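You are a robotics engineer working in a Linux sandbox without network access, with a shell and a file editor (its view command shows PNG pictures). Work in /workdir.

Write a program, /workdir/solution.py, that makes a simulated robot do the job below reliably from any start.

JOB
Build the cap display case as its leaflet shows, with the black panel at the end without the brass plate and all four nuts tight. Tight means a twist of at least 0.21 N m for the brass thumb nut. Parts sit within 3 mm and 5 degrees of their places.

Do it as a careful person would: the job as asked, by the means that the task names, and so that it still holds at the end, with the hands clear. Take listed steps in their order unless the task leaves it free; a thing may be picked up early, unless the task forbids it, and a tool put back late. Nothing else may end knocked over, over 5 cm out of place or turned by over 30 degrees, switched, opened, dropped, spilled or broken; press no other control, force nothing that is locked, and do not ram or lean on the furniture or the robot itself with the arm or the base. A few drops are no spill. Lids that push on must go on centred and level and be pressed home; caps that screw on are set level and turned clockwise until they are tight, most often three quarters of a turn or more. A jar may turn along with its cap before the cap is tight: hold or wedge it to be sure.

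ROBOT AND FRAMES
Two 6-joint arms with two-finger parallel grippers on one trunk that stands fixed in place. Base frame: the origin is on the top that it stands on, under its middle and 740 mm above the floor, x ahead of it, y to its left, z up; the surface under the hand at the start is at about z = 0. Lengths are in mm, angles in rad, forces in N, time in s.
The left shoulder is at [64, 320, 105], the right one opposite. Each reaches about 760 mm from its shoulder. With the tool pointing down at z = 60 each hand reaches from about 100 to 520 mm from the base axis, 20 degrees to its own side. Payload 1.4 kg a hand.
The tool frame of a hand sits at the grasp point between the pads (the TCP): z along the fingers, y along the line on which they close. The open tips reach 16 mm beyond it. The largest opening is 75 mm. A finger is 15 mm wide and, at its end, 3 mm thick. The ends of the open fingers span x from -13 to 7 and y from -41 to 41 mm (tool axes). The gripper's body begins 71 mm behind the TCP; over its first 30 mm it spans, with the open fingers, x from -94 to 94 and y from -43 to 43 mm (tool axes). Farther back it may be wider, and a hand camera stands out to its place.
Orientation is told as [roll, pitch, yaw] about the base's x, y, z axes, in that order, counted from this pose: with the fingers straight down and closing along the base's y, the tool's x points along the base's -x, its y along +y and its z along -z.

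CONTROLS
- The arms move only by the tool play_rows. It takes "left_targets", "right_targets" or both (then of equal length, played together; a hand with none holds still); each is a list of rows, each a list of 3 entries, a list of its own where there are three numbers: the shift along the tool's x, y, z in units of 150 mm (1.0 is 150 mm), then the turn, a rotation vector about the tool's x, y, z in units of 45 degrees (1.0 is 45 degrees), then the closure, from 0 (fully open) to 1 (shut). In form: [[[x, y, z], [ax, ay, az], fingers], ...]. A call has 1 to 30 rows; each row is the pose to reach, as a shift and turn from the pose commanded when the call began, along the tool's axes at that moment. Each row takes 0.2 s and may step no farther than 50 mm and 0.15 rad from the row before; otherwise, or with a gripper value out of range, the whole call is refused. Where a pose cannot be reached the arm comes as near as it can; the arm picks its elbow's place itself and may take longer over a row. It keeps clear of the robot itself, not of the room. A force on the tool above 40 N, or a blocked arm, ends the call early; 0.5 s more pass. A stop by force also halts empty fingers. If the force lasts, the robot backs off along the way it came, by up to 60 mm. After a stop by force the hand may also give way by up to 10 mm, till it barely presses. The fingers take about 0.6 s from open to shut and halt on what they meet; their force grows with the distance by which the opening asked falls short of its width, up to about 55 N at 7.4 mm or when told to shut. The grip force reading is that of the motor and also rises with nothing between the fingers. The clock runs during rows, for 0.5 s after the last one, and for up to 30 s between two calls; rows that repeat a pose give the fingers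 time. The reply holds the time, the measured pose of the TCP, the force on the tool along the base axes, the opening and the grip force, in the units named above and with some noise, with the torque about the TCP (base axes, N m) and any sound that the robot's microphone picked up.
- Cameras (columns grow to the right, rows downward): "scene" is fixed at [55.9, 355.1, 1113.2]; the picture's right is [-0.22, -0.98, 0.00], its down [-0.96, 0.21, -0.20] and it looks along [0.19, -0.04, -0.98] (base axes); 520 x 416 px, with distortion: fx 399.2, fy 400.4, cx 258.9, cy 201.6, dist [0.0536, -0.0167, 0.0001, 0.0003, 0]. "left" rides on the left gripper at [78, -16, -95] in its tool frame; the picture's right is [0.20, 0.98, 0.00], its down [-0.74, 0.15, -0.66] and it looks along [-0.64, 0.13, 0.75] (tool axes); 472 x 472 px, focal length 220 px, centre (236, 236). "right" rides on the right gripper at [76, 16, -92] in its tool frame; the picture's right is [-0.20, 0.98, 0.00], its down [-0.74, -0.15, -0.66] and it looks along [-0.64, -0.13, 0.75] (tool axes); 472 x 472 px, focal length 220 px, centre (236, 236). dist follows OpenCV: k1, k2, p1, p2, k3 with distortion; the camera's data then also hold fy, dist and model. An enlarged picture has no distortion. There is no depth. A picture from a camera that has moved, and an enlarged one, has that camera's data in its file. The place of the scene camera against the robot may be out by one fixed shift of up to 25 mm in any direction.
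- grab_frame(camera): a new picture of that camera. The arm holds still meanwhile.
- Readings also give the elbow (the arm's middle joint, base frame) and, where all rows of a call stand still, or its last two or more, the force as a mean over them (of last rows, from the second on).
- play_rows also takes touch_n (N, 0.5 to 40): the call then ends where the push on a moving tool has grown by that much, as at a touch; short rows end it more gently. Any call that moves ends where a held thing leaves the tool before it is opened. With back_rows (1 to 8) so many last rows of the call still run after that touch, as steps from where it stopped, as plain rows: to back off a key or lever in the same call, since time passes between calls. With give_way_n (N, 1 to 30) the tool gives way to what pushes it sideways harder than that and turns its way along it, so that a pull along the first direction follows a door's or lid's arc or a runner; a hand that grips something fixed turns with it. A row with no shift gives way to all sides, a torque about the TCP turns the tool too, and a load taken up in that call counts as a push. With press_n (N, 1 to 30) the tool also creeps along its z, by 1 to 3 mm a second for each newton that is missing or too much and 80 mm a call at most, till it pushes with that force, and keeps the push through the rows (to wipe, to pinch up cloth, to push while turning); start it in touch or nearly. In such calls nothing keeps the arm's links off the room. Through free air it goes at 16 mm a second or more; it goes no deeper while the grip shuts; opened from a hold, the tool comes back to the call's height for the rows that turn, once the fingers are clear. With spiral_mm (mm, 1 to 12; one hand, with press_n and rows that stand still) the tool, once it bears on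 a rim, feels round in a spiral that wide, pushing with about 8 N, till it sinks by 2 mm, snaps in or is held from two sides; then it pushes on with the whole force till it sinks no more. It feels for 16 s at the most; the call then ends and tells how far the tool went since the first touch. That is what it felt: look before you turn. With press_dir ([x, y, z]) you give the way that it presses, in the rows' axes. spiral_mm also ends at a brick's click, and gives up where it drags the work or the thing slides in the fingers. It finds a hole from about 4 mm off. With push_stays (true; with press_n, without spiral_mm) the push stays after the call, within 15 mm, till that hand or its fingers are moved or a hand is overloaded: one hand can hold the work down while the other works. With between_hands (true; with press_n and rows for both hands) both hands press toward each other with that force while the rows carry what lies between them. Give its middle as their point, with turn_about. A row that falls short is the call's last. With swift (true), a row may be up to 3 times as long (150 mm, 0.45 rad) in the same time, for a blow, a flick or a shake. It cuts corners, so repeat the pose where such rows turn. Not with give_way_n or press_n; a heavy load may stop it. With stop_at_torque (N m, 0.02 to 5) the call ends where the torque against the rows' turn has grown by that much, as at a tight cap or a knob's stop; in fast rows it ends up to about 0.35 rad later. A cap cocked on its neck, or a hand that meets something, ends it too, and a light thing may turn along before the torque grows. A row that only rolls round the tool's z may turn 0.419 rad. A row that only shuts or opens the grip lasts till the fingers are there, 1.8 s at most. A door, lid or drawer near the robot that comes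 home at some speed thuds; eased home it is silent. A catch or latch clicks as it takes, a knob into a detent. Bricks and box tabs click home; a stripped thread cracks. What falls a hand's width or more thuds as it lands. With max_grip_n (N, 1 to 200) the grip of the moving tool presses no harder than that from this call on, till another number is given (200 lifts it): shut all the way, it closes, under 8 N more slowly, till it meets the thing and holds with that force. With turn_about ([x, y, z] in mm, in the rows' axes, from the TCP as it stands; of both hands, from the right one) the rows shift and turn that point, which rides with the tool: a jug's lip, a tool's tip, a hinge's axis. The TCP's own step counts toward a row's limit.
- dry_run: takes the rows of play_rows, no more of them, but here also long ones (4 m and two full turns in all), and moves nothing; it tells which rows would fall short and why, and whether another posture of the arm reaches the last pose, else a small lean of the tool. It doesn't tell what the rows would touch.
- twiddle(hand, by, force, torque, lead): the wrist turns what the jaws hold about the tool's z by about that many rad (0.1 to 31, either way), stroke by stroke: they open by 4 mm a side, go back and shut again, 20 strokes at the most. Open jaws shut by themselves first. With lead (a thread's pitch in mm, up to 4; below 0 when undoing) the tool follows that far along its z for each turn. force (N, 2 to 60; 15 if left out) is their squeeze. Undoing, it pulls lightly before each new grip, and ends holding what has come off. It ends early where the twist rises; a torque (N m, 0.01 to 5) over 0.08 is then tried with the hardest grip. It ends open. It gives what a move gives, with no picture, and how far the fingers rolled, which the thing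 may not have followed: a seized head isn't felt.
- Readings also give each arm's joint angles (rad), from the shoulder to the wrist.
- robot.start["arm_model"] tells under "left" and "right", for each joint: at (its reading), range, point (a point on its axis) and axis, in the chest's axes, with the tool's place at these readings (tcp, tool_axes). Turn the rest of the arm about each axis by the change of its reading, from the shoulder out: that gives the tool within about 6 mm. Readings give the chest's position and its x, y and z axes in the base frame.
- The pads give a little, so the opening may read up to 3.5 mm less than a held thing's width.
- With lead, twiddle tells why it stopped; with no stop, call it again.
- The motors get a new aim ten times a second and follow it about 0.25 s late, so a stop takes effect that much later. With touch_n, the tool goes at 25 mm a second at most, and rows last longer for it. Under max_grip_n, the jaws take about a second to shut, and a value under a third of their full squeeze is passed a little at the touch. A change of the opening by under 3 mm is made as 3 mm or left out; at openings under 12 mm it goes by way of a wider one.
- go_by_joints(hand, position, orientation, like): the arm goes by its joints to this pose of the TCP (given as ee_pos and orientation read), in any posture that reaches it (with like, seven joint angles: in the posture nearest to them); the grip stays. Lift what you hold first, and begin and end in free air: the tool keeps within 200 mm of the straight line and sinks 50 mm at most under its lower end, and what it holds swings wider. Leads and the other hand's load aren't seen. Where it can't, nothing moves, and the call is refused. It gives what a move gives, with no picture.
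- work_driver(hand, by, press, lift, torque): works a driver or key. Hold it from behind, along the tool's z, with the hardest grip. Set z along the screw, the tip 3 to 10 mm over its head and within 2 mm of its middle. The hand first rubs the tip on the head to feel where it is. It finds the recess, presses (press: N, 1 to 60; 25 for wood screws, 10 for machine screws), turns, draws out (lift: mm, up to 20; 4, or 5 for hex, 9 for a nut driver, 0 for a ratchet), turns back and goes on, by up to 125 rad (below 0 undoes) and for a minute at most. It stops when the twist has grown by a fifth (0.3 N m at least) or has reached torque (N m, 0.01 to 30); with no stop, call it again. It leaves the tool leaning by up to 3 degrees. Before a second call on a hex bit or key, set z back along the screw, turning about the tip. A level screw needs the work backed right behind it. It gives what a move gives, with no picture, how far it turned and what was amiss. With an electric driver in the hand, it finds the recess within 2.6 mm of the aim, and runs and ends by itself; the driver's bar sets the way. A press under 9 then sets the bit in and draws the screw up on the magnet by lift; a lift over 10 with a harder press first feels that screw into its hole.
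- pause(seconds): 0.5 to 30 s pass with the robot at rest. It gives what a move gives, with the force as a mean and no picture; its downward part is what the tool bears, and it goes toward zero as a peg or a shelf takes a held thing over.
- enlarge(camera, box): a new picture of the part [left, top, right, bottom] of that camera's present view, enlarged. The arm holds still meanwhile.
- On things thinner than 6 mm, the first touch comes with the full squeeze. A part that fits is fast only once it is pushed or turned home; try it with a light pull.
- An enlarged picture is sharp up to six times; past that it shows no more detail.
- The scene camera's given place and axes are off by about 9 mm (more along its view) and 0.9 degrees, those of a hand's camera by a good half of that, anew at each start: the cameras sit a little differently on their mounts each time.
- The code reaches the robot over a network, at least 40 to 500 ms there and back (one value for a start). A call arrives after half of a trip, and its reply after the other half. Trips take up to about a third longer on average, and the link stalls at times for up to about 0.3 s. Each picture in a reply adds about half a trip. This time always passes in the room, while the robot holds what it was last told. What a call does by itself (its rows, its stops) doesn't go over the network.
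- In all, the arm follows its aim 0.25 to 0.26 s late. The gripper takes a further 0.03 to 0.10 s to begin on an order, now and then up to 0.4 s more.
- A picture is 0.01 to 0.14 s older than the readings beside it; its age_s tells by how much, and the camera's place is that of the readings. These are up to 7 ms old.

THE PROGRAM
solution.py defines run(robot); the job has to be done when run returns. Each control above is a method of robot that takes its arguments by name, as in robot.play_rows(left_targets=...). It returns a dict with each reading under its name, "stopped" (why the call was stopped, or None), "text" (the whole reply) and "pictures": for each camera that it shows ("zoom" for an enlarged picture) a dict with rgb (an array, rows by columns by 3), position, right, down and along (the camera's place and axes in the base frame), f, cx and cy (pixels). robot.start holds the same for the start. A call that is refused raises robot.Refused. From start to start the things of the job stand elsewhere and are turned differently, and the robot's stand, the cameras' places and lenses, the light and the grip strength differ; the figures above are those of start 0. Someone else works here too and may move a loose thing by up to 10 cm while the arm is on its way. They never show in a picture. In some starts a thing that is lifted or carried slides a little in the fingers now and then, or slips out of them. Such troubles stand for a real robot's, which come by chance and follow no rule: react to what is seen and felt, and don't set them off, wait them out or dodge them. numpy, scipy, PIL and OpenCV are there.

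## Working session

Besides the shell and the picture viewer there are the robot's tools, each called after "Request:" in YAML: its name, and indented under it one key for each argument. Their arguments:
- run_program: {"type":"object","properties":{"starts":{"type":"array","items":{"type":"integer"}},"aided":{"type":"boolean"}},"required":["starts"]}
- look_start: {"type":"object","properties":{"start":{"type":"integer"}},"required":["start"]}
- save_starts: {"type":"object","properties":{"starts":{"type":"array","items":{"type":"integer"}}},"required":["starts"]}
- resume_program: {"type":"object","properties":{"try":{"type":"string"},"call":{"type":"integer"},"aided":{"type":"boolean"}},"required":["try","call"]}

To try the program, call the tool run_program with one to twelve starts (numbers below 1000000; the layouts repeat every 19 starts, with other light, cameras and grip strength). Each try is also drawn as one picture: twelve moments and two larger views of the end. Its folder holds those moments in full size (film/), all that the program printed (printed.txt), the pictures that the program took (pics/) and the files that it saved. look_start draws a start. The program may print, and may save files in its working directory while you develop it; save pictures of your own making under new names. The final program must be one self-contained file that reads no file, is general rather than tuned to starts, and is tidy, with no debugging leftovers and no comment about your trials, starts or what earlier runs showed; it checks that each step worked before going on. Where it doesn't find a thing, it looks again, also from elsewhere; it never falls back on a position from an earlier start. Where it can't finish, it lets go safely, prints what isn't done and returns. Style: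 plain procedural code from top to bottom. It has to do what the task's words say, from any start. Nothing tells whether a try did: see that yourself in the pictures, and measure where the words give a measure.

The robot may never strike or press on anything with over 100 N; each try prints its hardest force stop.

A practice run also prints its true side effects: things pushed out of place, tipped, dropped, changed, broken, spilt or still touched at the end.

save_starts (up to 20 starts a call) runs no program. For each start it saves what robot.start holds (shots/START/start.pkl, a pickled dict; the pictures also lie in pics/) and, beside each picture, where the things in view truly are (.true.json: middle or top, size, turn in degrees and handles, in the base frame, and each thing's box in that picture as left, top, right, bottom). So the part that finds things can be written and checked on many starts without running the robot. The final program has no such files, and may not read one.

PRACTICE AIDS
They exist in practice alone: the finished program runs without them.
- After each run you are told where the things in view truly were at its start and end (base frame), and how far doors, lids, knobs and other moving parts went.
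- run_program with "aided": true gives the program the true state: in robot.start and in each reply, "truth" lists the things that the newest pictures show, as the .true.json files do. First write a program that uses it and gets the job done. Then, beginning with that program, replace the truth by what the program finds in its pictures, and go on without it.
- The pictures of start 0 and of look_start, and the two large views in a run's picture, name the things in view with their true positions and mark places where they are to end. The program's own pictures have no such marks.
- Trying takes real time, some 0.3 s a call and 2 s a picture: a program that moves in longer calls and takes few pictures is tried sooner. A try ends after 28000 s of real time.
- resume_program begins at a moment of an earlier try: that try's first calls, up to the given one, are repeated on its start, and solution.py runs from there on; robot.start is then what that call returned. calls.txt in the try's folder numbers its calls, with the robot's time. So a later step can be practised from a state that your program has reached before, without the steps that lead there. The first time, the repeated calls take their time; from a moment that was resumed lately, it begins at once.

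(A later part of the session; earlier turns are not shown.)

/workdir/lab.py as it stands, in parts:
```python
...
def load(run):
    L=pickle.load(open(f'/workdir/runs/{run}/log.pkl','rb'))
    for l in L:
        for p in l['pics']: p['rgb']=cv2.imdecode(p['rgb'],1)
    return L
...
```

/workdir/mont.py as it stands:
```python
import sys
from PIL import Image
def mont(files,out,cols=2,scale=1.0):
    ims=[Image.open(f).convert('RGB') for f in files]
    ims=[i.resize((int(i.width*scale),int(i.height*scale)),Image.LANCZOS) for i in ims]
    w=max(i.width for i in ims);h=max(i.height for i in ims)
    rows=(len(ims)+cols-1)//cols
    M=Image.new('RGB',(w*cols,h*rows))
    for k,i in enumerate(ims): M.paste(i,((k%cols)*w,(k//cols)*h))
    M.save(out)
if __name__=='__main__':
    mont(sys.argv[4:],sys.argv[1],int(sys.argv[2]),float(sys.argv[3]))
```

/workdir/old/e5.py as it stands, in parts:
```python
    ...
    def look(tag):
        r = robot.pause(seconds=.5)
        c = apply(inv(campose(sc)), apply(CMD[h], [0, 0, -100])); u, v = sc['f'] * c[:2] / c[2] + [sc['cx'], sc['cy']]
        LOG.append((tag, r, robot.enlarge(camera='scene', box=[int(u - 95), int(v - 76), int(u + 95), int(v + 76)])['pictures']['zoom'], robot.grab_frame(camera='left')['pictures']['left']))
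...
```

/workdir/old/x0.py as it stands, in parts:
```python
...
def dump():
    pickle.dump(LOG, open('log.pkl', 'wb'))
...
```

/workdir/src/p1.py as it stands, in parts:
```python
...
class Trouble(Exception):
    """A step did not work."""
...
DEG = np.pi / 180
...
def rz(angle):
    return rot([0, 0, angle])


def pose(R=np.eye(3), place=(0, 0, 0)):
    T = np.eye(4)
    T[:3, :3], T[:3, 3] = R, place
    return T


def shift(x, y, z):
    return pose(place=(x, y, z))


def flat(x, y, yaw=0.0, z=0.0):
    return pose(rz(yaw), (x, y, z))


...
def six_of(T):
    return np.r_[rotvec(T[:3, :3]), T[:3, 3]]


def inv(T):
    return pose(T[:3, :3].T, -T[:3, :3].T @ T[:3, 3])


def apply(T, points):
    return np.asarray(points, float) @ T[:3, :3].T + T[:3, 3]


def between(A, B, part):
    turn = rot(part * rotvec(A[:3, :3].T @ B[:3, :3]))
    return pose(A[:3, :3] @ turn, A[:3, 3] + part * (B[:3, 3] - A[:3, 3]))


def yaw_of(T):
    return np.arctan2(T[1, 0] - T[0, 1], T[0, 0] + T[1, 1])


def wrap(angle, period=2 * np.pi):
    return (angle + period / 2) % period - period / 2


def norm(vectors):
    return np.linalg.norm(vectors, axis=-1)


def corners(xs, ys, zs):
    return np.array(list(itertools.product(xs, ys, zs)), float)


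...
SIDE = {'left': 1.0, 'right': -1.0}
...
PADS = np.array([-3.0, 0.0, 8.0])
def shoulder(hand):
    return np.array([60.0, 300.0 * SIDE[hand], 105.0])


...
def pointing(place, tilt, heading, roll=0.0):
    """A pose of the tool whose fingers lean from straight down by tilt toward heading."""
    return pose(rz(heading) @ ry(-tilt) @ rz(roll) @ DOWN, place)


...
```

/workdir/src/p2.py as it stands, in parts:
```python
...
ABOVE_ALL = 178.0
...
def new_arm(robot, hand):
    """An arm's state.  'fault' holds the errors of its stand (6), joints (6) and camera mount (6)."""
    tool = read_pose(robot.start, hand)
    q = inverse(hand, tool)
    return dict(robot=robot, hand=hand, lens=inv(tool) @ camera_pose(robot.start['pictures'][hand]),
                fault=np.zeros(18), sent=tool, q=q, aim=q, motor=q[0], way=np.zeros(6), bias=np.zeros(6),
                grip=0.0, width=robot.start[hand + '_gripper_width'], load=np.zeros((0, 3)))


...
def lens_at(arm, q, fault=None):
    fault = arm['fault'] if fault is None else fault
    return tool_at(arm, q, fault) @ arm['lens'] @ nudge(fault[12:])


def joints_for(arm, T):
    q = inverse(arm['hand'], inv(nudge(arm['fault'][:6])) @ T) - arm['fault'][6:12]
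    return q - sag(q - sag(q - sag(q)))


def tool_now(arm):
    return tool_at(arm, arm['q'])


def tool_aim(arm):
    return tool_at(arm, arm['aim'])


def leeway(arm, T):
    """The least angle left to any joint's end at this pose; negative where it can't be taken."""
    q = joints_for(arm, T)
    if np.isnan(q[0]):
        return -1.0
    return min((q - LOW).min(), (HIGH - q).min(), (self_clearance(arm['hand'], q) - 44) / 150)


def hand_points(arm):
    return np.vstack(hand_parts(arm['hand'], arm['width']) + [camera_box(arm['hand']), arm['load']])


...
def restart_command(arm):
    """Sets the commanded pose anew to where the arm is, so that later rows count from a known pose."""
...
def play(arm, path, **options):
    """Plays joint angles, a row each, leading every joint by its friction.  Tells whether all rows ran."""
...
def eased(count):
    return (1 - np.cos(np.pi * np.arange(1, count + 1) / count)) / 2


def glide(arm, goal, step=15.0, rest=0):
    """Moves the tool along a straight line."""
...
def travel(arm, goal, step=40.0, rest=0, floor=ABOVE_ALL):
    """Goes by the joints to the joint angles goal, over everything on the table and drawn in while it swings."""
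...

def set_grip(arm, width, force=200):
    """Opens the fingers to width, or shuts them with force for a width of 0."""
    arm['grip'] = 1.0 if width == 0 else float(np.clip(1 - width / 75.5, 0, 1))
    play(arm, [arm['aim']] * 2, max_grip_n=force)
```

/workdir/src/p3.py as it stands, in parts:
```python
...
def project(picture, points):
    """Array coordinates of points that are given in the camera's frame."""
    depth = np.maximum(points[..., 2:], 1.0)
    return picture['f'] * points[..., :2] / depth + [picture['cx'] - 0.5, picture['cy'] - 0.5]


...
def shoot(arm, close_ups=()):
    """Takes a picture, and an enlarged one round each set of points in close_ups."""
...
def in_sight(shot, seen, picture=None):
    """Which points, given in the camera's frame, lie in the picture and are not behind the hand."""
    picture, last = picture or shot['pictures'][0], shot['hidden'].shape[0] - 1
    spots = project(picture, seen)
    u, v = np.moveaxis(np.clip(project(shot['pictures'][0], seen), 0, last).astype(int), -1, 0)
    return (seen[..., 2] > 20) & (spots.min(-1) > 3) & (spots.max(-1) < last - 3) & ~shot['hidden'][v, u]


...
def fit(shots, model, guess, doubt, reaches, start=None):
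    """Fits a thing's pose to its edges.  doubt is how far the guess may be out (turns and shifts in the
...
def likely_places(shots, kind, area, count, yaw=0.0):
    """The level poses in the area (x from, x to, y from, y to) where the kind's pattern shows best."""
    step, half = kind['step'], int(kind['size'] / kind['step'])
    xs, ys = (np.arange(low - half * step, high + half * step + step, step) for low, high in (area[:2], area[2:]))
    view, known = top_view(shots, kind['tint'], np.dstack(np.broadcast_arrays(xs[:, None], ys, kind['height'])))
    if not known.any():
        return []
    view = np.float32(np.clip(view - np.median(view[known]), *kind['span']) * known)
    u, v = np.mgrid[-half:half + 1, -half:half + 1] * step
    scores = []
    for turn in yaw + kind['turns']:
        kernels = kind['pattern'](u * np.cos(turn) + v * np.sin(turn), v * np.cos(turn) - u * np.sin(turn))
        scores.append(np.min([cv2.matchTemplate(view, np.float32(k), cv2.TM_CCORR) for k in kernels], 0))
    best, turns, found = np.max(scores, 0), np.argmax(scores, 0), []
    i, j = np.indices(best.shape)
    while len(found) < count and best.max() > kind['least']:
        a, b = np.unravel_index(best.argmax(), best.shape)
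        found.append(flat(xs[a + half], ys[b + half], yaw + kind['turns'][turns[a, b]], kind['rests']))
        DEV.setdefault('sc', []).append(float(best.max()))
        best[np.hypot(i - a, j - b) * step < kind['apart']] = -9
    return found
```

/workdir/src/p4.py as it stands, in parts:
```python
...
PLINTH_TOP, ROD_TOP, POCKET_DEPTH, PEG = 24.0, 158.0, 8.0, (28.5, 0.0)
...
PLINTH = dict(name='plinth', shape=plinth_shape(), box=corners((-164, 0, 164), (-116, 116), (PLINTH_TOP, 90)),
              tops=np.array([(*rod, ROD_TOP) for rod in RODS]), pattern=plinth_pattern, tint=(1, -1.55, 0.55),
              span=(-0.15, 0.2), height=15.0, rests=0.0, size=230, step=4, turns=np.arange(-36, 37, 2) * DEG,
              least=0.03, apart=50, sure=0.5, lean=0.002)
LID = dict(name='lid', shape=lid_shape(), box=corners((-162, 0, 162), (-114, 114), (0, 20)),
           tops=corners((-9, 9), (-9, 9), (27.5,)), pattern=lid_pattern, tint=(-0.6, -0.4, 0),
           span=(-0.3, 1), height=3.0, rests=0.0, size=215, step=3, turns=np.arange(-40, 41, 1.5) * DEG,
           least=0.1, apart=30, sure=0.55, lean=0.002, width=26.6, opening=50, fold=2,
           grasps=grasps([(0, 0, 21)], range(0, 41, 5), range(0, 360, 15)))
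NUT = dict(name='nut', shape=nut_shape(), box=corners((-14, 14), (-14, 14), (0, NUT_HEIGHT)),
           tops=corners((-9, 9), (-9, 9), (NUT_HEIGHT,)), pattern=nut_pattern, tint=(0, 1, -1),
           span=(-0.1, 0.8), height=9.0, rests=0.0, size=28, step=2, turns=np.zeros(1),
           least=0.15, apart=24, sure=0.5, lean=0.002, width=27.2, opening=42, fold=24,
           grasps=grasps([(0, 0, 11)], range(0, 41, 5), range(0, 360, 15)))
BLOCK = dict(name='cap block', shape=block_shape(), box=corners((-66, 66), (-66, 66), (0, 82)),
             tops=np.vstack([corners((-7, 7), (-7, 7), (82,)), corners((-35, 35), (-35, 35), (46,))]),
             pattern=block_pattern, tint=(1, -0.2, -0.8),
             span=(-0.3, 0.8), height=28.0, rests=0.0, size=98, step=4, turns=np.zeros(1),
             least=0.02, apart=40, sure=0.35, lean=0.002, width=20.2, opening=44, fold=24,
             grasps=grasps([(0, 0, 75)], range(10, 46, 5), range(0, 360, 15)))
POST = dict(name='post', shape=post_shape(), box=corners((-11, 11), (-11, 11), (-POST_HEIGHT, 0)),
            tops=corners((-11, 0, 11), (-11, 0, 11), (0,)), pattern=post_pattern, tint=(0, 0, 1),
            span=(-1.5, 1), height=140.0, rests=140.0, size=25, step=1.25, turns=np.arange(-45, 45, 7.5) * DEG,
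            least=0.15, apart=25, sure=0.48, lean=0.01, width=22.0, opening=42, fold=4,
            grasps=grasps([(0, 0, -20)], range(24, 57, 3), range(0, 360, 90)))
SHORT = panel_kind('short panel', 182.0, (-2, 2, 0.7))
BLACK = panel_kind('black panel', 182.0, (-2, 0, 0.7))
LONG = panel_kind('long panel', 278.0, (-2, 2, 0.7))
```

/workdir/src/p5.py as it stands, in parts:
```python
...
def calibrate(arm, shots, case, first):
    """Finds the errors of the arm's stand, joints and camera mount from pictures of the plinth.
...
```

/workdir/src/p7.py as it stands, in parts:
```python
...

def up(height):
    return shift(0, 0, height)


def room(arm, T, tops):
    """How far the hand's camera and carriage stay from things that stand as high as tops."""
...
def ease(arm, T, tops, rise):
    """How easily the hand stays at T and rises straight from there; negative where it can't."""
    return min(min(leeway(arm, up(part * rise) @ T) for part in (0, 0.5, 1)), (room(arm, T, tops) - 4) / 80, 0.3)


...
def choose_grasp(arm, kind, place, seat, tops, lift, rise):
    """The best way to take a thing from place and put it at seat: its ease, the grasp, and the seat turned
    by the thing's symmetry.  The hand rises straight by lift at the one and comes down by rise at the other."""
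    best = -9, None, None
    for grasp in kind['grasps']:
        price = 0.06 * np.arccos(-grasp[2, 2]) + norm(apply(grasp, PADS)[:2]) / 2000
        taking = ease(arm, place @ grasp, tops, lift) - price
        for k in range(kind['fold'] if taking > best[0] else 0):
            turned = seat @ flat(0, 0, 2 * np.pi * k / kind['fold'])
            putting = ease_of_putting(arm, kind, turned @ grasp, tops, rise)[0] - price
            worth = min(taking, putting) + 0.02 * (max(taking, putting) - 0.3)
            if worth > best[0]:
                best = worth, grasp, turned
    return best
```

```bash
cd /workdir; python3 - <<'E'
s=open('src/p2.py').read()
s=s[:s.index('def set_grip')]
s+='''def straight_above(arm, T):
    """The pose over T at which the hand and its load clear everything, or as near to that as the arm gets."""
    points = hand_points(arm)
    while apply(T, points)[:, 2].min() < ABOVE_ALL and leeway(arm, up(4) @ T) > 0.01:
        T = up(4) @ T
    return T


def rise(arm):
    glide(arm, straight_above(arm, tool_aim(arm)))


def go_to(arm, goal):
    """Rises, crosses over everything on the table and comes straight down to goal."""
    rise(arm)
    start, end = tool_aim(arm), straight_above(arm, goal)
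    line = [between(start, end, part) for part in np.linspace(0, 1, 20)]
    if all(leeway(arm, T) > 0 and apply(T, hand_points(arm))[:, 2].min() > ABOVE_ALL - 2 for T in line):
        glide(arm, end, 25)
    else:
        travel(arm, joints_for(arm, end), 25 if len(arm['load']) else 40)
    glide(arm, goal, 12, rest=1)


def trim(arm):
    """Leads each joint from now on by as much as it has fallen short of its aim."""
    arm['bias'] = arm['bias'] + arm['aim'] - arm['q']
    arm['aim'] = arm['q']


def miss(arm, goal, points):
    return norm(apply(tool_now(arm), points) - apply(goal, points)).max()


def settle(arm, goal, near=0.5, points=None):
    """Brings the tool to goal in free air, until these points of it are that near to their places."""
    points = np.vstack([PADS, arm['load']]) if points is None else points
    for _ in range(7):
        trim(arm)
        if miss(arm, goal, points) < near:
            break
        glide(arm, goal, 8, rest=2)
        DEV['settle'].append((arm['hand'], _, arm['aim'] - arm['q'], arm['way'], arm['bias'], miss(arm, goal, points), arm['aim']))


def relax(arm):
    """Takes the lead off the joints, so that the hand neither pushes nor pulls."""
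    bias = arm['bias']
    for part in (0.6, 0.3, 0) if abs(bias).max() > 0.04 else (0,):
        arm['aim'], arm['bias'], arm['way'] = arm['q'], part * bias, np.zeros(6)
        play(arm, [arm['aim']] * 2)


def set_grip(arm, width, force=200):
    """Opens the fingers to width, or shuts them with force for a width of 0."""
    arm['grip'] = 1.0 if width == 0 else float(np.clip(1 - width / 75.5, 0, 1))
    play(arm, [arm['aim']] * 2, max_grip_n=force)


'''
open('src/p2.py','w').write(s)
s=open('src/p1.py').read()
s=s.replace('def flat(','def up(height):\n    return shift(0, 0, height)\n\n\ndef flat(')
open('src/p1.py','w').write(s)
s=open('src/p7.py').read()
s=s.replace('def up(height):\n    return shift(0, 0, height)\n\n\n','').replace('rise','drop').replace('and drops straight','and rises straight').replace('hand drops straight','hand rises straight')
open('src/p7.py','w').write(s)
s=open('src/p3.py').read()
s=s.replace("        DEV.setdefault('sc', []).append(float(best.max()))\n","")
open('src/p3.py','w').write(s)
E
cat > src/p6.py <<'E'
# ---------------------------------------------------------------- finding things

def lookouts(arm):
    """Postures high over the table from which the hand's camera can look."""
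    postures, points, side = [], hand_points(arm), SIDE[arm['hand']]
    while len(postures) < 2500:
        reach, bearing, z, tilt, heading, roll = arm['dice'].uniform([130, -1.3, 190, 0.1, -1.0, -1.7], [420, 1.9, 340, 0.87, 1.0, 1.7])
        place = shoulder(arm['hand']) * [1, 1, 0] + rz(side * bearing) @ [reach, 0, z]
        T = pointing(place, tilt, side * bearing + heading, roll)
        hand = apply(T, points)
        inside = hand[:, 2].min() > ABOVE_ALL + 12 and hand[:, 0].max() < 470 and hand[:, 1].min() > -480
        if inside and norm(hand[:, :2]).min() > 110 and leeway(arm, T) > 0.11:
            postures.append(joints_for(arm, T))
    return np.array(postures), np.array([inv(lens_at(arm, q)) for q in postures])


def viewpoints(arm, points, count):
    """Postures that differ much from each other and together show the points, in a short order."""
    postures, eyes = arm['lookouts']
    seen = np.einsum('nij,pj->npi', eyes[:, :3, :3], points) + eyes[:, None, :3, 3]
    u, v = np.moveaxis(seen[..., :2] / np.maximum(seen[..., 2:], 1), -1, 0)
    worth = ((abs(u) < 0.97) & (v > -0.97) & (v < -0.08)) / (norm(seen) + 100)
    novelty, luck, chosen = np.ones(len(postures)), arm['dice'].uniform(0.85, 1, len(postures)), []
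    for _ in range(count):
        k = (worth.sum(1) * novelty * luck).argmax()
        worth = worth * np.where(worth[k] > 0, 0.6, 1)
        novelty = np.minimum(novelty, norm((postures - postures[k]) * [1.5, 2, 2, 2, 1, 0.6]) / 2)
        chosen.append(postures[k])
    order = [arm['aim']]
    while chosen:
        order.append(chosen.pop(norm(np.array(chosen) - order[-1]).argmin()))
    return order[1:]


def look_round(arm, points, count, close_ups=()):
    rise(arm)
    shots = []
    for q in viewpoints(arm, points, count):
        travel(arm, q, rest=2)
        shots.append(shoot(arm, close_ups))
    return shots


def portions(kind, T):
    """The parts of a thing that get an enlarged picture each."""
    box = apply(T, kind['box'])
    return [box[:8], box[4:]] if len(box) > 8 else [box]


def candidates(arm, kind, area, count, views=6, yaw=0.0):
    spots = corners(np.linspace(*area[:2], 8), np.linspace(*area[2:], 8), (kind['height'],))
    return likely_places(look_round(arm, spots, views), kind, area, count, yaw)


def locate(arm, kind, guess, views=3):
    """Looks closely at a thing that should be near guess.  Gives its pose and the shots, or None for the pose."""
    shots = look_round(arm, apply(guess, np.vstack([kind['box'], kind['tops']])), views, portions(kind, guess))
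    reaches = (12, 8, 5, 3, 2, 1.5) if kind in (BLOCK, PLINTH, LID) else (5, 4, 3, 2, 1.5)
    T, agree, _ = fit(shots, kind['shape'], guess, [kind['lean']] * 2 + [0.1, 8, 8, 0.5], reaches)
    check('locate', kind, T, agree, shots)
    return (T if agree > kind['sure'] else None), shots


def search(arm, kind, area, count, yaw=0.0, allowed=lambda T: True):
    """Finds so many things of a kind in the area, looking again from elsewhere as long as some are missing."""
    found = []
    for views in (6, 8, 10):
        for guess in candidates(arm, kind, area, count + 6, views, yaw):
            if allowed(guess) and all(norm(guess[:2, 3] - other['pose'][:2, 3]) > kind['apart'] for other in found):
                T, shots = locate(arm, kind, guess)
                if T is not None and allowed(T):
                    found.append(dict(kind=kind, pose=T, shots=shots))
                if len(found) == count:
                    return found
    raise Trouble(f"the {kind['name']} is not to be seen")


def near(T, distance):
    return T[0, 3] - distance, T[0, 3] + distance, T[1, 3] - distance, T[1, 3] + distance


def brightness(shots, points):
    """The median of the green light at the points, relative to each picture as a whole."""
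    values = []
    for shot in shots:
        seen, level = apply(inv(shot['eye']), points), np.median(shot['pictures'][0]['rgb'][..., 1])
        for picture in shot['pictures'][1:]:
            u, v = np.round(project(picture, seen[in_sight(shot, seen, picture)])).astype(int).T
            values += list(picture['rgb'][v, u, 1] / level)
    return np.median(values) if values else np.nan


E
cat > src/p9.py <<'E'
# ---------------------------------------------------------------- the job

MIDDLE, LEFT_SIDE, RIGHT_SIDE = (220, 430, 60, 400), (20, 680, 300, 800), (60, 660, -440, 140)
WORK_PLACE, LID_PLACE = flat(301, 99, 13 * DEG), flat(352, -156, 8 * DEG)
PARKED = {'left': pointing((170, 520, 270), 0.5, 1.1), 'right': pointing((260, -360, 270), 0.5, -0.3)}


def park(arm):
    rise(arm)
    travel(arm, joints_for(arm, PARKED[arm['hand']]))


def get_ready(job):
    """Lifts the arms, finds the plinth and learns each arm's errors from it."""
    for arm in job['left'], job['right']:
        play(arm, [arm['q'] - [0, 0.5 * part, 0, 0, 0, 0] for part in eased(8)])
        restart_command(arm)
        arm['lookouts'] = lookouts(arm)
    for arm in job['left'], job['right']:
        for _ in range(3):
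            arm['fault'] = np.zeros(18)
            for guess in candidates(arm, PLINTH, MIDDLE, 1):
                shots = look_round(arm, apply(guess, corners((-150, 0, 150), (-100, 0, 100), (PLINTH_TOP,))), 18, portions(PLINTH, guess))
                known = job['case']['pose']
                if arm is job['right']:
                    arm['fault'][:6] = six_of(known @ inv(guess))
                case = calibrate(arm, shots, guess if arm is job['left'] else known, arm is job['left'])
                log('cal', arm['hand'], DEV['cal'], guess[:2, 3], yaw_of(guess) / DEG, None if case is None else (case[:2, 3], yaw_of(case) / DEG))
                keep('cal_' + arm['hand'], shots)
                if case is not None:
                    job['case']['pose'] = case
                    break
            else:
                continue
            break
        else:
            raise Trouble('the plinth is not to be seen clearly')
        park(arm)
    DEV['frame'] = job['case']['pose'].copy()


def find_parts(job):
    arm = job['left']
    job['things'] += search(arm, POST, (20, 450, 400, 780), 4)
    job['things'] += search(arm, BLOCK, (280, 680, 420, 800), 1)
    longs = search(arm, LONG, (180, 500, 300, 680), 2)
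    rack = longs[0]['pose']

    def in_rack(T):
        apart = all(abs((inv(panel['pose']) @ T)[1, 3]) > 20 for panel in longs)
        return apart and abs((inv(rack) @ T)[0, 3]) < 20 and abs(wrap(yaw_of(T) - yaw_of(rack), np.pi)) < 0.07
    for kind in SHORT, BLACK:
        longs += search(arm, kind, near(rack, 140), 1, yaw_of(rack), in_rack)
    log('bright', [brightness(p['shots'], apply(p['pose'], p['kind']['tops'])) for p in longs])
    job['things'] += longs
    park(arm)
    arm = job['right']
    lid = search(arm, LID, (200, 460, -220, 160), 1)
    job['things'] += lid + search(arm, NUT, RIGHT_SIDE, 4, allowed=lambda T: norm((T - lid[0]['pose'])[:2, 3]) > 60)
    for thing in job['things']:
        thing.pop('shots', None)


def settle_test(job):
    arm = job['left']
    park(job['right'])
    for thing in job['things'][1:3] + job['things'][6:9]:
        worth, grasp, seat = choose_grasp(arm, thing['kind'], thing['pose'], up(0) @ thing['pose'], job['case']['pose'][None, :3, 3], 70, 70)
        T = up(70) @ thing['pose'] @ grasp
        go_to(arm, T)
        for d in (0, 0, 0), (0, 0, -8), (1, 0, -8), (1, 1, -8), (0, 0, -16):
            settle(arm, shift(*d) @ T, 0.3, apply(inv(grasp), thing['kind']['box']))


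STEPS = [('getting ready', get_ready), ('finding the parts', find_parts), ('test', settle_test)]


def run(robot):
    robot = Proxy(robot)
    job = dict(left=new_arm(robot, 'left'), right=new_arm(robot, 'right'), case=dict(kind=PLINTH, pose=None))
    job['things'] = [job['case']]
    first = restore(job, robot)
    for k, (name, step) in list(enumerate(STEPS))[first:]:
        try:
            log('STEP', k, name)
            step(job)
            checkpoint(job, k + 1)
        except Trouble as trouble:
            log('TROUBLE', trouble)
            print(f'Not done: {name}, as {trouble}.')
            break
    finish()
E
cat > src/dev.py <<'E'
import pickle, os, time
np.set_printoptions(precision=2, suppress=True, linewidth=200)
DEV = dict(calls=0, truth={}, t0=time.time(), settle=[], n=0)
def log(*a):
    with open('out.txt', 'a') as f: print('[%d]' % DEV['calls'], *a, file=f)
class Proxy:
    def __init__(s, r):
        s.r = r; s.start = r.start; s.Refused = r.Refused; s.note(r.start)
        DEV['true0'] = DEV['truth'].get('case plinth', [None])[0]
    def note(s, r):
        new = {}
        for t in r.get('truth') or []: new.setdefault(t['name'], []).append(t)
        DEV['truth'].update(new)
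    def __getattr__(s, n):
        f = getattr(s.r, n)
        def g(**k):
            DEV['calls'] += 1
            r = f(**k)
            DEV['last'] = r; s.note(r)
            if r.get('stopped'): log('STOPPED', n, r['stopped'])
            for key in r:
                if 'out of reach' in key or 'sound' in key or 'heard' in key: log('NOTE', key, r[key])
            return r
        return g
NAMES = {'plinth': 'case plinth', 'lid': 'case lid', 'nut': 'brass thumb nut', 'cap block': 'cap block', 'post': 'slotted post', 'short panel': 'short panel', 'black panel': 'back panel', 'long panel': 'long panel'}
def true_of(kind, T):
    p = DEV.get('true0')
    if not p or 'frame' not in DEV or NAMES[kind['name']] not in DEV['truth']: return ''
    M = DEV['frame'] @ inv(flat(*p['centre'][:2], np.radians(p['yaw'] + 90)))
    c = apply(T, kind['box'].mean(0))
    t = min(DEV['truth'][NAMES[kind['name']]], key=lambda t: norm(apply(M, t['centre']) - c))
    return 'true-est %s z%s tilt%s' % ((apply(M, t['centre']) - c)[:2].round(1), t.get('foot_top_z'), t.get('tilt'))
def pack(shots):
    return [dict(s, hidden=np.packbits(s['hidden']), pictures=[dict(p, rgb=cv2.imencode('.jpg', p['rgb'], [1, 95])[1]) for p in s['pictures']]) for s in shots]
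def keep(tag, shots, **more):
    pickle.dump(dict(shots=pack(shots), **more), open('k%04d_%s.pkl' % (DEV['calls'], tag), 'wb'))
def check(tag, kind, T, agree, shots):
    log(tag, kind['name'], T[:3, 3].round(1), 'yaw %.1f' % (yaw_of(T) / DEG), 'lean', (T[:2, 2] / DEG).round(1), 'agree %.2f' % agree, true_of(kind, T))
    keep(tag + '_' + kind['name'].split()[0], shots, T=T, kind=kind['name'])
def kinds(): return {k['name']: k for k in (PLINTH, LID, NUT, BLOCK, POST, SHORT, BLACK, LONG)}
def checkpoint(job, k):
    import io
    class P(pickle.Pickler):
        def persistent_id(s, o):
            if isinstance(o, Proxy): return 'robot'
            if isinstance(o, dict) and 'pattern' in o: return o['name']
    with open('state%d.pkl' % k, 'wb') as f: P(f).dump((job, k, {x: DEV.get(x) for x in ('calls', 'frame', 'true0')}))
    log('CHECKPOINT', k, 'real %.0f s' % (time.time() - DEV['t0']))
def restore(job, robot):
    if not RESUME: return 0
    class U(pickle.Unpickler):
        def persistent_load(s, i): return robot if i == 'robot' else kinds()[i]
    old, k, dev = U(open(RESUME, 'rb')).load()
    job.update(old); DEV.update(dev)
    return k
def finish():
    pickle.dump(DEV['settle'], open('settle.pkl', 'wb'))
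    print('calls', DEV['calls'], 'real %.0f' % (time.time() - DEV['t0']))


E
cat > mk.sh <<'E'
#!/bin/bash
# usage: mk.sh [state.pkl to resume from]
cd /workdir
{ cat src/p1.py; if [ -n "$1" ]; then echo "RESUME = '/workdir/runs/$1'"; else echo "RESUME = None"; fi; cat src/dev.py src/p2.py src/p3.py src/p4.py src/p5.py src/p6.py src/p7.py; [ -f src/p8.py ] && cat src/p8.py; cat src/p9.py; } > solution.py
python3 -c "import sys;sys.path.insert(0,'/workdir');import solution" && wc -l solution.py
E
chmod +x mk.sh
sed -i "s/grip=0.0, width=/grip=0.0, dice=np.random.default_rng(1), width=/" src/p2.py
sed -i "s/reaches = (12, 8, 5, 3, 2, 1.5) if kind in (BLOCK, PLINTH, LID) else/reaches = (12, 8, 5, 3, 2, 1.5) if kind['step'] > 2 else/" src/p6.py
./mk.sh; df -h /workdir | tail -1; du -sh runs
```

```text
1079 solution.py
/dev/vda        252G  3.0G   79G   4% /
1.6G	runs
```

Request:
run_program:
  starts: [0,4,17,2]
  aided: true

```text
start 0: the program ran to its end; ended at 1309 s after 845 calls; force stops 0; side effects: none; picture: runs/012_start0/film.png
truly, at the start (base frame, mm): case plinth middle [320.0, 211.0, 79.0], turned -90.0 degrees; slotted post middle [209.0, 619.0, 76.0], turned -90.0 degrees; slotted post middle [273.0, 619.0, 76.0], turned -90.0 degrees; slotted post middle [209.0, 555.0, 76.0], turned -90.0 degrees; slotted post middle [273.0, 555.0, 76.0], turned -90.0 degrees; short panel middle [290.0, 363.0, 67.0], turned -5.0 degrees; back panel middle [291.0, 400.0, 67.0], turned -6.0 degrees; long panel middle [297.0, 438.0, 67.0], turned -5.0 degrees; long panel middle [301.0, 476.0, 67.0], turned -5.0 degrees; cap block middle [422.0, 610.0, 41.0], turned -149.0 degrees; case lid middle [343.0, -39.0, 14.0], turned -89.0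 degrees; brass thumb nut middle [228.0, -262.0, 7.0], turned 114.0 degrees; brass thumb nut middle [343.0, -258.0, 7.0], turned 48.0 degrees; brass thumb nut middle [566.0, -202.0, 7.0], turned -19.0 degrees; brass thumb nut middle [438.0, -247.0, 7.0], turned -150.0 degrees; button tin middle [388.0, -425.0, 13.0], turned -90.0 degrees
truly, at the end (base frame, mm): case plinth middle [320.0, 211.0, 79.0], turned -90.0 degrees; slotted post middle [209.0, 619.0, 76.0], turned -90.0 degrees; slotted post middle [273.0, 619.0, 76.0], turned -90.0 degrees; slotted post middle [209.0, 555.0, 76.0], turned -90.0 degrees; slotted post middle [273.0, 555.0, 76.0], turned -90.0 degrees; short panel middle [290.0, 363.0, 67.0], turned -5.0 degrees; back panel middle [291.0, 400.0, 67.0], turned -6.0 degrees; long panel middle [297.0, 438.0, 67.0], turned -5.0 degrees; long panel middle [301.0, 476.0, 67.0], turned -5.0 degrees; cap block middle [422.0, 610.0, 41.0], turned -149.0 degrees; case lid middle [343.0, -39.0, 14.0], turned -89.0 degrees; brass thumb nut middle [228.0, -262.0, 7.0], turned 114.0 degrees; brass thumb nut middle [343.0, -258.0, 7.0], turned 48.0 degrees; brass thumb nut middle [566.0, -202.0, 7.0], turned -19.0 degrees; brass thumb nut middle [438.0, -247.0, 7.0], turned -150.0 degrees; panel holder middle [295.0, 422.0, 14.0], turned -96.0 degrees
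calls 845 real 434

start 4: the program ran to its end; ended at 949 s after 601 calls; force stops 0; side effects: none; picture: runs/012_start4/film.png
truly, at the start (base frame, mm): case plinth middle [313.0, 264.0, 79.0], turned -92.0 degrees; slotted post middle [176.0, 698.0, 76.0], turned -88.0 degrees; slotted post middle [240.0, 701.0, 76.0], turned -88.0 degrees; slotted post middle [178.0, 634.0, 76.0], turned -88.0 degrees; slotted post middle [242.0, 637.0, 76.0], turned -88.0 degrees; short panel middle [404.0, 432.0, 68.0], turned -3.0 degrees; back panel middle [407.0, 470.0, 68.0], turned -3.0 degrees; long panel middle [409.0, 508.0, 68.0], turned -3.0 degrees; long panel middle [411.0, 545.0, 68.0], turned -3.0 degrees; cap block middle [584.0, 654.0, 41.0], turned 173.0 degrees; case lid middle [316.0, -4.0, 14.0], turned -95.0 degrees; brass thumb nut middle [261.0, -182.0, 7.0], turned 7.0 degrees; brass thumb nut middle [413.0, -275.0, 7.0], turned 17.0 degrees; brass thumb nut middle [354.0, -166.0, 7.0], turned -147.0 degrees; brass thumb nut middle [506.0, -193.0, 7.0], turned 23.0 degrees; button tin middle [388.0, -375.0, 13.0], turned -90.0 degrees
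truly, at the end (base frame, mm): case plinth middle [313.0, 264.0, 79.0], turned -92.0 degrees; slotted post middle [176.0, 698.0, 76.0], turned -88.0 degrees; slotted post middle [240.0, 701.0, 76.0], turned -88.0 degrees; slotted post middle [178.0, 634.0, 76.0], turned -88.0 degrees; slotted post middle [242.0, 637.0, 76.0], turned -88.0 degrees; short panel middle [404.0, 432.0, 68.0], turned -3.0 degrees; back panel middle [407.0, 470.0, 68.0], turned -3.0 degrees; long panel middle [409.0, 508.0, 68.0], turned -3.0 degrees; long panel middle [411.0, 545.0, 68.0], turned -3.0 degrees; cap block middle [584.0, 654.0, 41.0], turned 173.0 degrees; case lid middle [316.0, -4.0, 14.0], turned -95.0 degrees; brass thumb nut middle [261.0, -182.0, 7.0], turned 7.0 degrees; brass thumb nut middle [413.0, -275.0, 7.0], turned 17.0 degrees; brass thumb nut middle [354.0, -166.0, 7.0], turned -147.0 degrees; brass thumb nut middle [506.0, -193.0, 7.0], turned 23.0 degrees; thimble middle [235.0, -375.0, 11.0], turned -90.0 degrees
Not done: finding the parts, as the post is not to be seen.
calls 601 real 344

start 17: the program ran to its end; ended at 995 s after 628 calls; force stops 0; side effects: none; picture: runs/012_start17/film.png
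truly, at the start (base frame, mm): case plinth middle [323.0, 311.0, 79.0], turned -92.0 degrees; slotted post middle [95.0, 590.0, 76.0], turned -84.0 degrees; slotted post middle [159.0, 597.0, 76.0], turned -84.0 degrees; slotted post middle [102.0, 527.0, 76.0], turned -84.0 degrees; slotted post middle [166.0, 534.0, 76.0], turned -84.0 degrees; short panel middle [379.0, 479.0, 68.0], turned 3.0 degrees; back panel middle [377.0, 517.0, 68.0], turned 3.0 degrees; long panel middle [375.0, 555.0, 68.0], turned 3.0 degrees; long panel middle [373.0, 593.0, 68.0], turned 3.0 degrees; cap block middle [507.0, 716.0, 41.0], turned 77.0 degrees; case lid middle [355.0, 45.0, 14.0], turned -90.0 degrees; brass thumb nut middle [122.0, -93.0, 7.0], turned 86.0 degrees; brass thumb nut middle [322.0, -164.0, 7.0], turned 165.0 degrees; brass thumb nut middle [297.0, -219.0, 7.0], turned -137.0 degrees; brass thumb nut middle [380.0, -187.0, 7.0], turned 31.0 degrees; button tin middle [388.0, -325.0, 13.0], turned -90.0 degrees
truly, at the end (base frame, mm): case plinth middle [323.0, 311.0, 79.0], turned -92.0 degrees; slotted post middle [95.0, 590.0, 76.0], turned -84.0 degrees; slotted post middle [159.0, 597.0, 76.0], turned -84.0 degrees; slotted post middle [102.0, 527.0, 76.0], turned -84.0 degrees; slotted post middle [166.0, 534.0, 76.0], turned -84.0 degrees; short panel middle [379.0, 479.0, 68.0], turned 3.0 degrees; back panel middle [377.0, 517.0, 68.0], turned 3.0 degrees; long panel middle [375.0, 555.0, 68.0], turned 3.0 degrees; long panel middle [373.0, 593.0, 68.0], turned 3.0 degrees; cap block middle [507.0, 716.0, 41.0], turned 77.0 degrees; case lid middle [355.0, 45.0, 14.0], turned -90.0 degrees; brass thumb nut middle [122.0, -93.0, 7.0],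 turned 86.0 degrees; brass thumb nut middle [322.0, -164.0, 7.0], turned 165.0 degrees; brass thumb nut middle [297.0, -219.0, 7.0], turned -137.0 degrees; brass thumb nut middle [380.0, -187.0, 7.0], turned 31.0 degrees; panel holder middle [376.0, 538.0, 14.0], turned -87.0 degrees
calls 628 real 333

start 2: the program ran to its end; ended at 1038 s after 716 calls; force stops 0; side effects: none; picture: runs/012_start2/film.png
truly, at the start (base frame, mm): case plinth middle [336.0, 219.0, 79.0], turned -92.0 degrees; slotted post middle [102.0, 525.0, 76.0], turned -61.0 degrees; slotted post middle [158.0, 555.0, 76.0], turned -61.0 degrees; slotted post middle [133.0, 469.0, 76.0], turned -61.0 degrees; slotted post middle [189.0, 499.0, 76.0], turned -61.0 degrees; short panel middle [424.0, 385.0, 67.0], turned -2.0 degrees; back panel middle [423.0, 417.0, 68.0], turned -2.0 degrees; long panel middle [425.0, 455.0, 68.0], turned -2.0 degrees; long panel middle [426.0, 493.0, 68.0], turned -2.0 degrees; cap block middle [491.0, 610.0, 41.0], turned -180.0 degrees; case lid middle [280.0, -79.0, 14.0], turned 84.0 degrees; brass thumb nut middle [201.0, -282.0, 7.0], turned 46.0 degrees; brass thumb nut middle [321.0, -269.0, 7.0], turned 44.0 degrees; brass thumb nut middle [384.0, -329.0, 7.0], turned -127.0 degrees; brass thumb nut middle [491.0, -252.0, 7.0], turned 0.0 degrees; post holder middle [145.0, 512.0, 14.0], turned -61.0 degrees
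truly, at the end (base frame, mm): case plinth middle [336.0, 219.0, 79.0], turned -92.0 degrees; slotted post middle [102.0, 525.0, 76.0], turned -61.0 degrees; slotted post middle [158.0, 555.0, 76.0], turned -61.0 degrees; slotted post middle [133.0, 469.0, 76.0], turned -61.0 degrees; slotted post middle [189.0, 499.0, 76.0], turned -61.0 degrees; short panel middle [424.0, 385.0, 67.0], turned -2.0 degrees; back panel middle [423.0, 417.0, 68.0], turned -2.0 degrees; long panel middle [425.0, 455.0, 68.0], turned -2.0 degrees; long panel middle [426.0, 493.0, 68.0], turned -2.0 degrees; cap block middle [491.0, 610.0, 41.0], turned -180.0 degrees; case lid middle [280.0, -79.0, 14.0], turned 84.0 degrees; brass thumb nut middle [201.0, -282.0, 7.0], turned 46.0 degrees; brass thumb nut middle [321.0, -269.0, 7.0], turned 44.0 degrees; brass thumb nut middle [384.0, -329.0, 7.0], turned -127.0 degrees; brass thumb nut middle [491.0, -252.0, 7.0], turned 0.0 degrees; panel holder middle [424.0, 438.0, 14.0], turned -92.0 degrees
calls 716 real 365
```

```bash
cd /workdir; for s in 0 4 17 2; do echo == $s; cut -c1-135 runs/012_start$s/out.txt | sed 's/locate //; s/true-est//; s/ tilt.*//; s/ z\[.*//' | head -28; done
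```

```text
== 0
[0] STEP 0 getting ready
[91] cal left (np.float64(0.8556701245595622), np.float64(0.6522684252271467)) [328. 208.] -4.0 (array([314.77, 210.51]), np.float64(-0
[180] cal right (np.float64(0.8891910982996012), np.float64(0.5719863400819558)) [312. 184.] 0.0 (array([314.77, 210.51]), np.float64(-
[182] CHECKPOINT 1 real 105 s
[182] STEP 1 finding the parts
[207] post [202.8 554.3 140.3] yaw -0.5 lean [ 0. -0.] agree 0.89  [3.6 1. ]
[219] post [100.5 695.7 140. ] yaw 8.4 lean [ 0.1 -0.3] agree 0.23  [106.6 -76.7]
[230] post [241.3 467.4 140.1] yaw -5.8 lean [-0.  -0.2] agree 0.44  [29.1 87.2]
[240] post [202.1 618.7 139.8] yaw -0.6 lean [0.  0.1] agree 0.88  [4.8 0.7]
[251] post [266.9 555.  139.5] yaw 0.3 lean [ 0.1 -0.1] agree 0.86  [ 3.6 -0.3]
[262] post [178.4 471.3 140.4] yaw -7.5 lean [0.4 0.1] agree 0.38  [28.5 84.2]
[272] post [203.1 468.6 139.8] yaw -6.3 lean [0.7 0.9] agree 0.43  [ 4.1 87.8]
[283] post [277.4 463.  139.7] yaw -6.6 lean [ 0.  -0.1] agree 0.31  [-7.  91.7]
[293] post [324.  460.4 139.6] yaw -4.6 lean [0.1 0.4] agree 0.27  [-53.4  95. ]
[304] post [203.7 582.9 140.2] yaw 0.5 lean [-0.   0.1] agree 0.47  [  2.7 -27.5]
[332] post [100.2 697.7 140. ] yaw -8.5 lean [0.2 0.1] agree 0.23  [106.8 -78.3]
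[342] post [207.  467.9 140. ] yaw -6.5 lean [-0.3 -0.1] agree 0.40  [-0.9 87.4]
[353] post [181.2 469.1 140.2] yaw -5.6 lean [0.4 1.8] agree 0.47  [25.7 88.3]
[364] post [249.9 473.2 140.3] yaw -14.5 lean [ 0.6 -0.6] agree 0.33  [21.1 81. ]
[375] post [243.6 410.3 140. ] yaw 16.1 lean [ 0.3 -0.6] agree 0.39  [ 27.1 143.9]
[385] post [387.6 459.5 140.6] yaw -8.1 lean [-0.3 -0.3] agree 0.28  [-117.5   95. ]
[396] post [194.3 523.  140.1] yaw -2.9 lean [-0.3 -0. ] agree 0.38  [11.7 32.4]
[428] post [177.4 450.7 140.3] yaw -5.4 lean [0.3 0.2] agree 0.30  [ 29.3 104.9]
[439] post [314.3 469.1 139.9] yaw -6.1 lean [0.  0.2] agree 0.38  [-43.9  86. ]
[449] post [267.2 619.5 138.7] yaw -0.5 lean [-0.1 -0.4] agree 0.66  [ 3.5 -1. ]
[473] cap block [416.4 610.9   0.3] yaw 1.7 lean [-0. -0.] agree 0.70  [ 3.5 -2.2]
[500] long panel [285.2 473.6 126.2] yaw -5.3 lean [0.2 0.6] agree 0.55  [12.8  2.8]
[514] long panel [290.  434.9 125.6] yaw -5.6 lean [ 0.3 -0.4] agree 0.58  [3.7 2.3]
== 4
[0] STEP 0 getting ready
[90] cal left (np.float64(0.8727645578499684), np.float64(0.8169954693430335)) [324. 276.] 0.0 None
[175] cal left (np.float64(0.8841260321046851), np.float64(0.6672395337360015)) [288. 252.] 0.0 (array([328.62, 265.77]), np.float64(-2
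[264] cal right (np.float64(0.8999633646323346), np.float64(0.520964267271697)) [292. 224.] 0.0 (array([328.62, 265.77]), np.float64(-2
[266] CHECKPOINT 1 real 144 s
[266] STEP 1 finding the parts
[290] post [257.  403.4 140.2] yaw 8.9 lean [0.4 0.4] agree 0.26  [  5.  236.5]
[302] post [260.2 639.8 140.6] yaw 1.1 lean [ 0.1 -0.2] agree 0.68  [ 1.4 -0.6]
[312] post [176.2 400.7 140. ] yaw 33.3 lean [0.9 0. ] agree 0.24  [ 22.2 236.4]
[322] post [283.5 409.3 140.3] yaw 38.1 lean [0.1 0.1] agree 0.21  [-21.9 230.3]
[332] post [368.3 428.3 139.9] yaw -6.3 lean [ 0.4 -0.9] agree 0.37  [-106.3  210.2]
[343] post [329.6 429.  140. ] yaw -15.6 lean [-0.3 -0.2] agree 0.29  [-68.4 210.3]
[354] post [394.7 412.3 140.1] yaw -6.2 lean [-0.3  0.2] agree 0.30  [-133.5  227.4]
[365] post [257.5 703.7 140.7] yaw -8.0 lean [-0.1  0.1] agree 0.50  [ 2.6 -0.1]
[376] post [196.6 622.6 140.1] yaw 22.1 lean [0.  0.2] agree 0.32  [ 0.9 14.8]
[387] post [424.3 545.4 139.7] yaw 7.1 lean [0.2 0.4] agree 0.22  [-162.6   94.6]
[417] post [321.7 403.3 139.9] yaw 35.6 lean [-0.2  0. ] agree 0.16  [-60.5 236.2]
[428] post [348.  404.4 140. ] yaw -36.6 lean [-0.3 -0.4] agree 0.19  [-86.8 234.7]
[439] post [277.5 405.2 139.9] yaw 37.0 lean [-0.1  0.1] agree 0.19  [-16.1 234.5]
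[450] post [195.5 637.8 140.4] yaw 1.5 lean [-0.3 -0.2] agree 0.92  [ 1.7 -0.8]
[461] post [332.9 440.2 140.2] yaw -13.2 lean [0.8 0.3] agree 0.32  [-70.5 199.7]
[471] post [386.3 416.7 140. ] yaw -20.1 lean [-0.3 -0.2] agree 0.25  [-125.1  222.6]
[482] post [262.4 482.1 139.9] yaw -4.4 lean [-0.1 -0.2] agree 0.15  [ -1.1 157.1]
[493] post [ 24.4 405.8 140. ] yaw -37.1 lean [-0.  -0.1] agree 0.13  [173.1 231.3]
[525] post [187.7 481.6 140. ] yaw -8.0 lean [-0.3 -0.2] agree 0.13  [  9.5 155.3]
[536] post [226.3 478.7 140.1] yaw -8.0 lean [ 0.  -0.1] agree 0.11  [-28.8 158.4]
[547] post [250.7 477.9 140.3] yaw -7.9 lean [0.2 0. ] agree 0.13  [ 11.  161.7]
[557] post [103.9 735.4 140.1] yaw 6.8 lean [-0.   0.2] agree 0.19  [ 92.1 -34. ]
== 17
[0] STEP 0 getting ready
[91] cal left (np.float64(0.894988137623424), np.float64(0.7160172707450279)) [332. 324.] -2.0 (array([313.61, 306.15]), np.float64(-2.
[180] cal right (np.float64(0.7992216826883463), np.float64(0.5599564469394414)) [308. 340.] -2.0 (array([313.61, 306.15]), np.float64(
[182] CHECKPOINT 1 real 107 s
[182] STEP 1 finding the parts
[206] post [151.7 594.1 139.9] yaw 4.5 lean [-0.2 -0. ] agree 0.75  [-2.  -1.9]
[217] post [158.3 530.4 139.7] yaw 7.0 lean [ 0.1 -0.1] agree 0.77  [-1.3 -1.1]
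[228] post [ 94.3 524.4 139.7] yaw 5.0 lean [ 0.1 -0.1] agree 0.96  [-1.3 -2.1]
[238] post [ 87.3 587.  141.8] yaw 6.3 lean [0.2 0.2] agree 0.71  [-1.2 -1.4]
[261] cap block [504.1 709.8  -1.3] yaw -3.6 lean [-0.1 -0.1] agree 0.64  [-6.   1.2]
[288] long panel [368.4 547.1 127.3] yaw 2.4 lean [ 0.  -2.4] agree 0.80  [-2.5  0.5]
[301] long panel [366.7 585.3 126.4] yaw 2.4 lean [ 0.  -2.1] agree 0.68  [-2.8  0.6]
[328] short panel [370.1 472.  126.8] yaw 2.6 lean [ 0.1 -0. ] agree 0.66  [-0.2  2.1]
[354] black panel [369.3 509.4 126.4] yaw 2.6 lean [ 0.3 -1.3] agree 0.80  [-1.2  1.4]
[354] bright [np.float64(1.646341463414634), np.float64(1.608433734939759), np.float64(1.5472972972972974), np.float64(0.32876712328767
[384] lid [342.4  41.2  -0.7] yaw -0.5 lean [-0.   0.2] agree 0.90  [ 2.9 -1.1]
[408] nut [ 281.2 -221.3   -0.5] yaw -0.0 lean [-0. -0.] agree 0.54  [ 5.8 -2.5]
[419] nut [ 307.5 -168.    -0.3] yaw 0.5 lean [-0.  0.] agree 0.70  [ 4.5 -0.9]
[430] nut [ 365.  -191.2   -0.9] yaw -0.0 lean [-0. -0.] agree 0.76  [ 5.1 -0.8]
[441] nut [107.6 -95.6  -0.4] yaw -0.1 lean [ 0. -0.] agree 0.72  [ 4.5 -2. ]
[441] CHECKPOINT 2 real 275 s
[441] STEP 2 test
[628] CHECKPOINT 3 real 333 s
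== 2
[0] STEP 0 getting ready
[92] cal left (np.float64(0.870589449226983), np.float64(0.6352817423032401)) [340. 220.] -2.0 (array([331.68, 220.44]), np.float64(-2.
[182] cal right (np.float64(0.87182044293588), np.float64(0.5084871067150096)) [336. 220.] -6.0 (array([331.68, 220.44]), np.float64(-2
[184] CHECKPOINT 1 real 106 s
[184] STEP 1 finding the parts
[207] post [128.4 469.8 139.8] yaw 26.0 lean [ 0.2 -0.1] agree 0.75  [1.3 1.2]
[218] post [184.5 500.6 139.5] yaw 27.1 lean [ 0.1 -0.2] agree 0.75  [1.2 0. ]
[228] post [ 97.  525.6 139.6] yaw 30.5 lean [ 0.1 -0.1] agree 0.85  [1.8 1.5]
[238] post [ 98.8 706.1 140.1] yaw 4.5 lean [-0.2 -0.2] agree 0.40  [  55.7 -149.3]
[249] post [154.3 556.  140.3] yaw 30.1 lean [-0.   0.1] agree 0.79  [0.4 1.2]
[274] cap block [487.  610.6   0.3] yaw 2.3 lean [-0. -0.] agree 0.71  [1.  0.4]
[301] long panel [419.  453.7 127.1] yaw -2.2 lean [-0.3 -1. ] agree 0.64  [2.1 1.4]
[314] long panel [267.5 462.8 127.7] yaw -6.4 lean [-0.8 -0.5] agree 0.45  [153.1  -7.2]
[341] short panel [419.1 389.5 125.2] yaw -2.0 lean [-0.   0.5] agree 0.65  [ 1.1 -2.9]
[368] black panel [418.6 416.  127.3] yaw -2.4 lean [-0.9  1.5] agree 0.53  [-0.2  3.7]
[368] bright [np.float64(1.8421052631578947), np.float64(1.1132075471698113), np.float64(1.763157894736842), np.float64(0.3833333333333
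[397] lid [275.3 -77.3  -0.1] yaw -6.0 lean [0.1 0.2] agree 0.90  [-0.6 -0.1]
[421] nut [ 317.6 -267.9    0.1] yaw 0.1 lean [-0. -0.] agree 0.67  [-2.4  0.4]
[431] nut [ 379.7 -329.     0.4] yaw 0.0 lean [-0.  0.] agree 0.86  [-1.8  1.3]
[442] nut [ 485.8 -250.8    1. ] yaw 0.0 lean [-0. -0.] agree 0.58  [-0.6 -0.2]
[453] nut [ 293.4 -411.    -0.1] yaw -0.0 lean [ 0. -0.] agree 0.26  [84.5 83.3]
[463] nut [ 315.  -421.9   -0. ] yaw 0.1 lean [0. 0.] agree 0.24  [62.9 94.2]
[473] nut [ 286.3 -440.1    0.1] yaw 0.1 lean [-0.  0.] agree 0.17  [ 91.6 112.4]
[484] nut [ 197.5 -276.2   -0.1] yaw 0.1 lean [-0.  0.] agree 0.31  [-2.4 -3.9]
[513] nut [ 292.2 -415.     0.2] yaw 0.0 lean [-0.  0.] agree 0.27  [85.7 87.3]
[524] nut [ 196.3 -282.4    0.6] yaw 0.1 lean [-0.  0.] agree 0.71  [-1.2  2.3]
[524] CHECKPOINT 2 real 311 s
[524] STEP 2 test
```

```bash
cd /workdir; python3 - <<'E'
import json,glob,os,collections
for s in sorted(map(int,os.listdir('/workdir/shots'))):
    c=json.load(open(f'shots/{s}/pics/000_scene.json'));T=json.load(open(f'shots/{s}/pics/000_scene.true.json'))['things']
    n=collections.Counter(t['name'] for t in T)
    print(s,[round(x) for x in c['position']],[round(x,2) for x in c['along']],round(c['f']),[n[k] for k in('slotted post','cap block','long panel','case lid','brass thumb nut')])
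E
python3 mont.py tmp/a.png 3 0.9 shots/{2,4,5,9,12,17}/pics/000_scene.png
```

```text
0 [56, 355, 1113] [0.19, -0.04, -0.98] 399 [4, 1, 2, 1, 4]
1 [-69, 102, 1493] [0.25, 0.08, -0.96] 561 [4, 1, 2, 1, 4]
2 [-134, 263, 1464] [0.25, -0.03, -0.97] 563 [4, 1, 2, 1, 4]
3 [-121, 422, 1472] [0.23, -0.11, -0.97] 515 [4, 1, 2, 1, 4]
4 [61, 206, 1136] [0.28, 0.07, -0.96] 374 [4, 1, 2, 1, 4]
5 [-4, 322, 1090] [0.2, -0.01, -0.98] 360 [4, 1, 2, 1, 4]
6 [-2, 262, 1125] [0.21, -0.03, -0.98] 429 [4, 1, 2, 1, 4]
7 [85, 286, 1097] [0.15, 0.01, -0.99] 347 [4, 1, 2, 1, 4]
8 [31, 88, 1177] [0.22, 0.2, -0.96] 403 [4, 1, 2, 1, 4]
9 [58, 160, 1104] [0.31, 0.08, -0.95] 402 [4, 1, 2, 1, 4]
10 [96, -131, 1071] [0.13, 0.35, -0.93] 360 [4, 1, 2, 1, 4]
11 [-107, 753, 851] [0.42, -0.48, -0.77] 522 [4, 1, 2, 1, 4]
12 [-33, 318, 1080] [0.21, -0.02, -0.98] 385 [4, 1, 2, 1, 4]
14 [-301, -737, 1030] [0.43, 0.61, -0.66] 563 [4, 1, 2, 1, 4]
16 [54, 11, 1121] [0.28, 0.23, -0.93] 411 [4, 1, 2, 1, 4]
17 [-83, 350, 1502] [0.2, -0.01, -0.98] 482 [4, 1, 2, 1, 4]
18 [-216, 336, 1437] [0.29, -0.06, -0.95] 563 [4, 1, 2, 1, 4]
```

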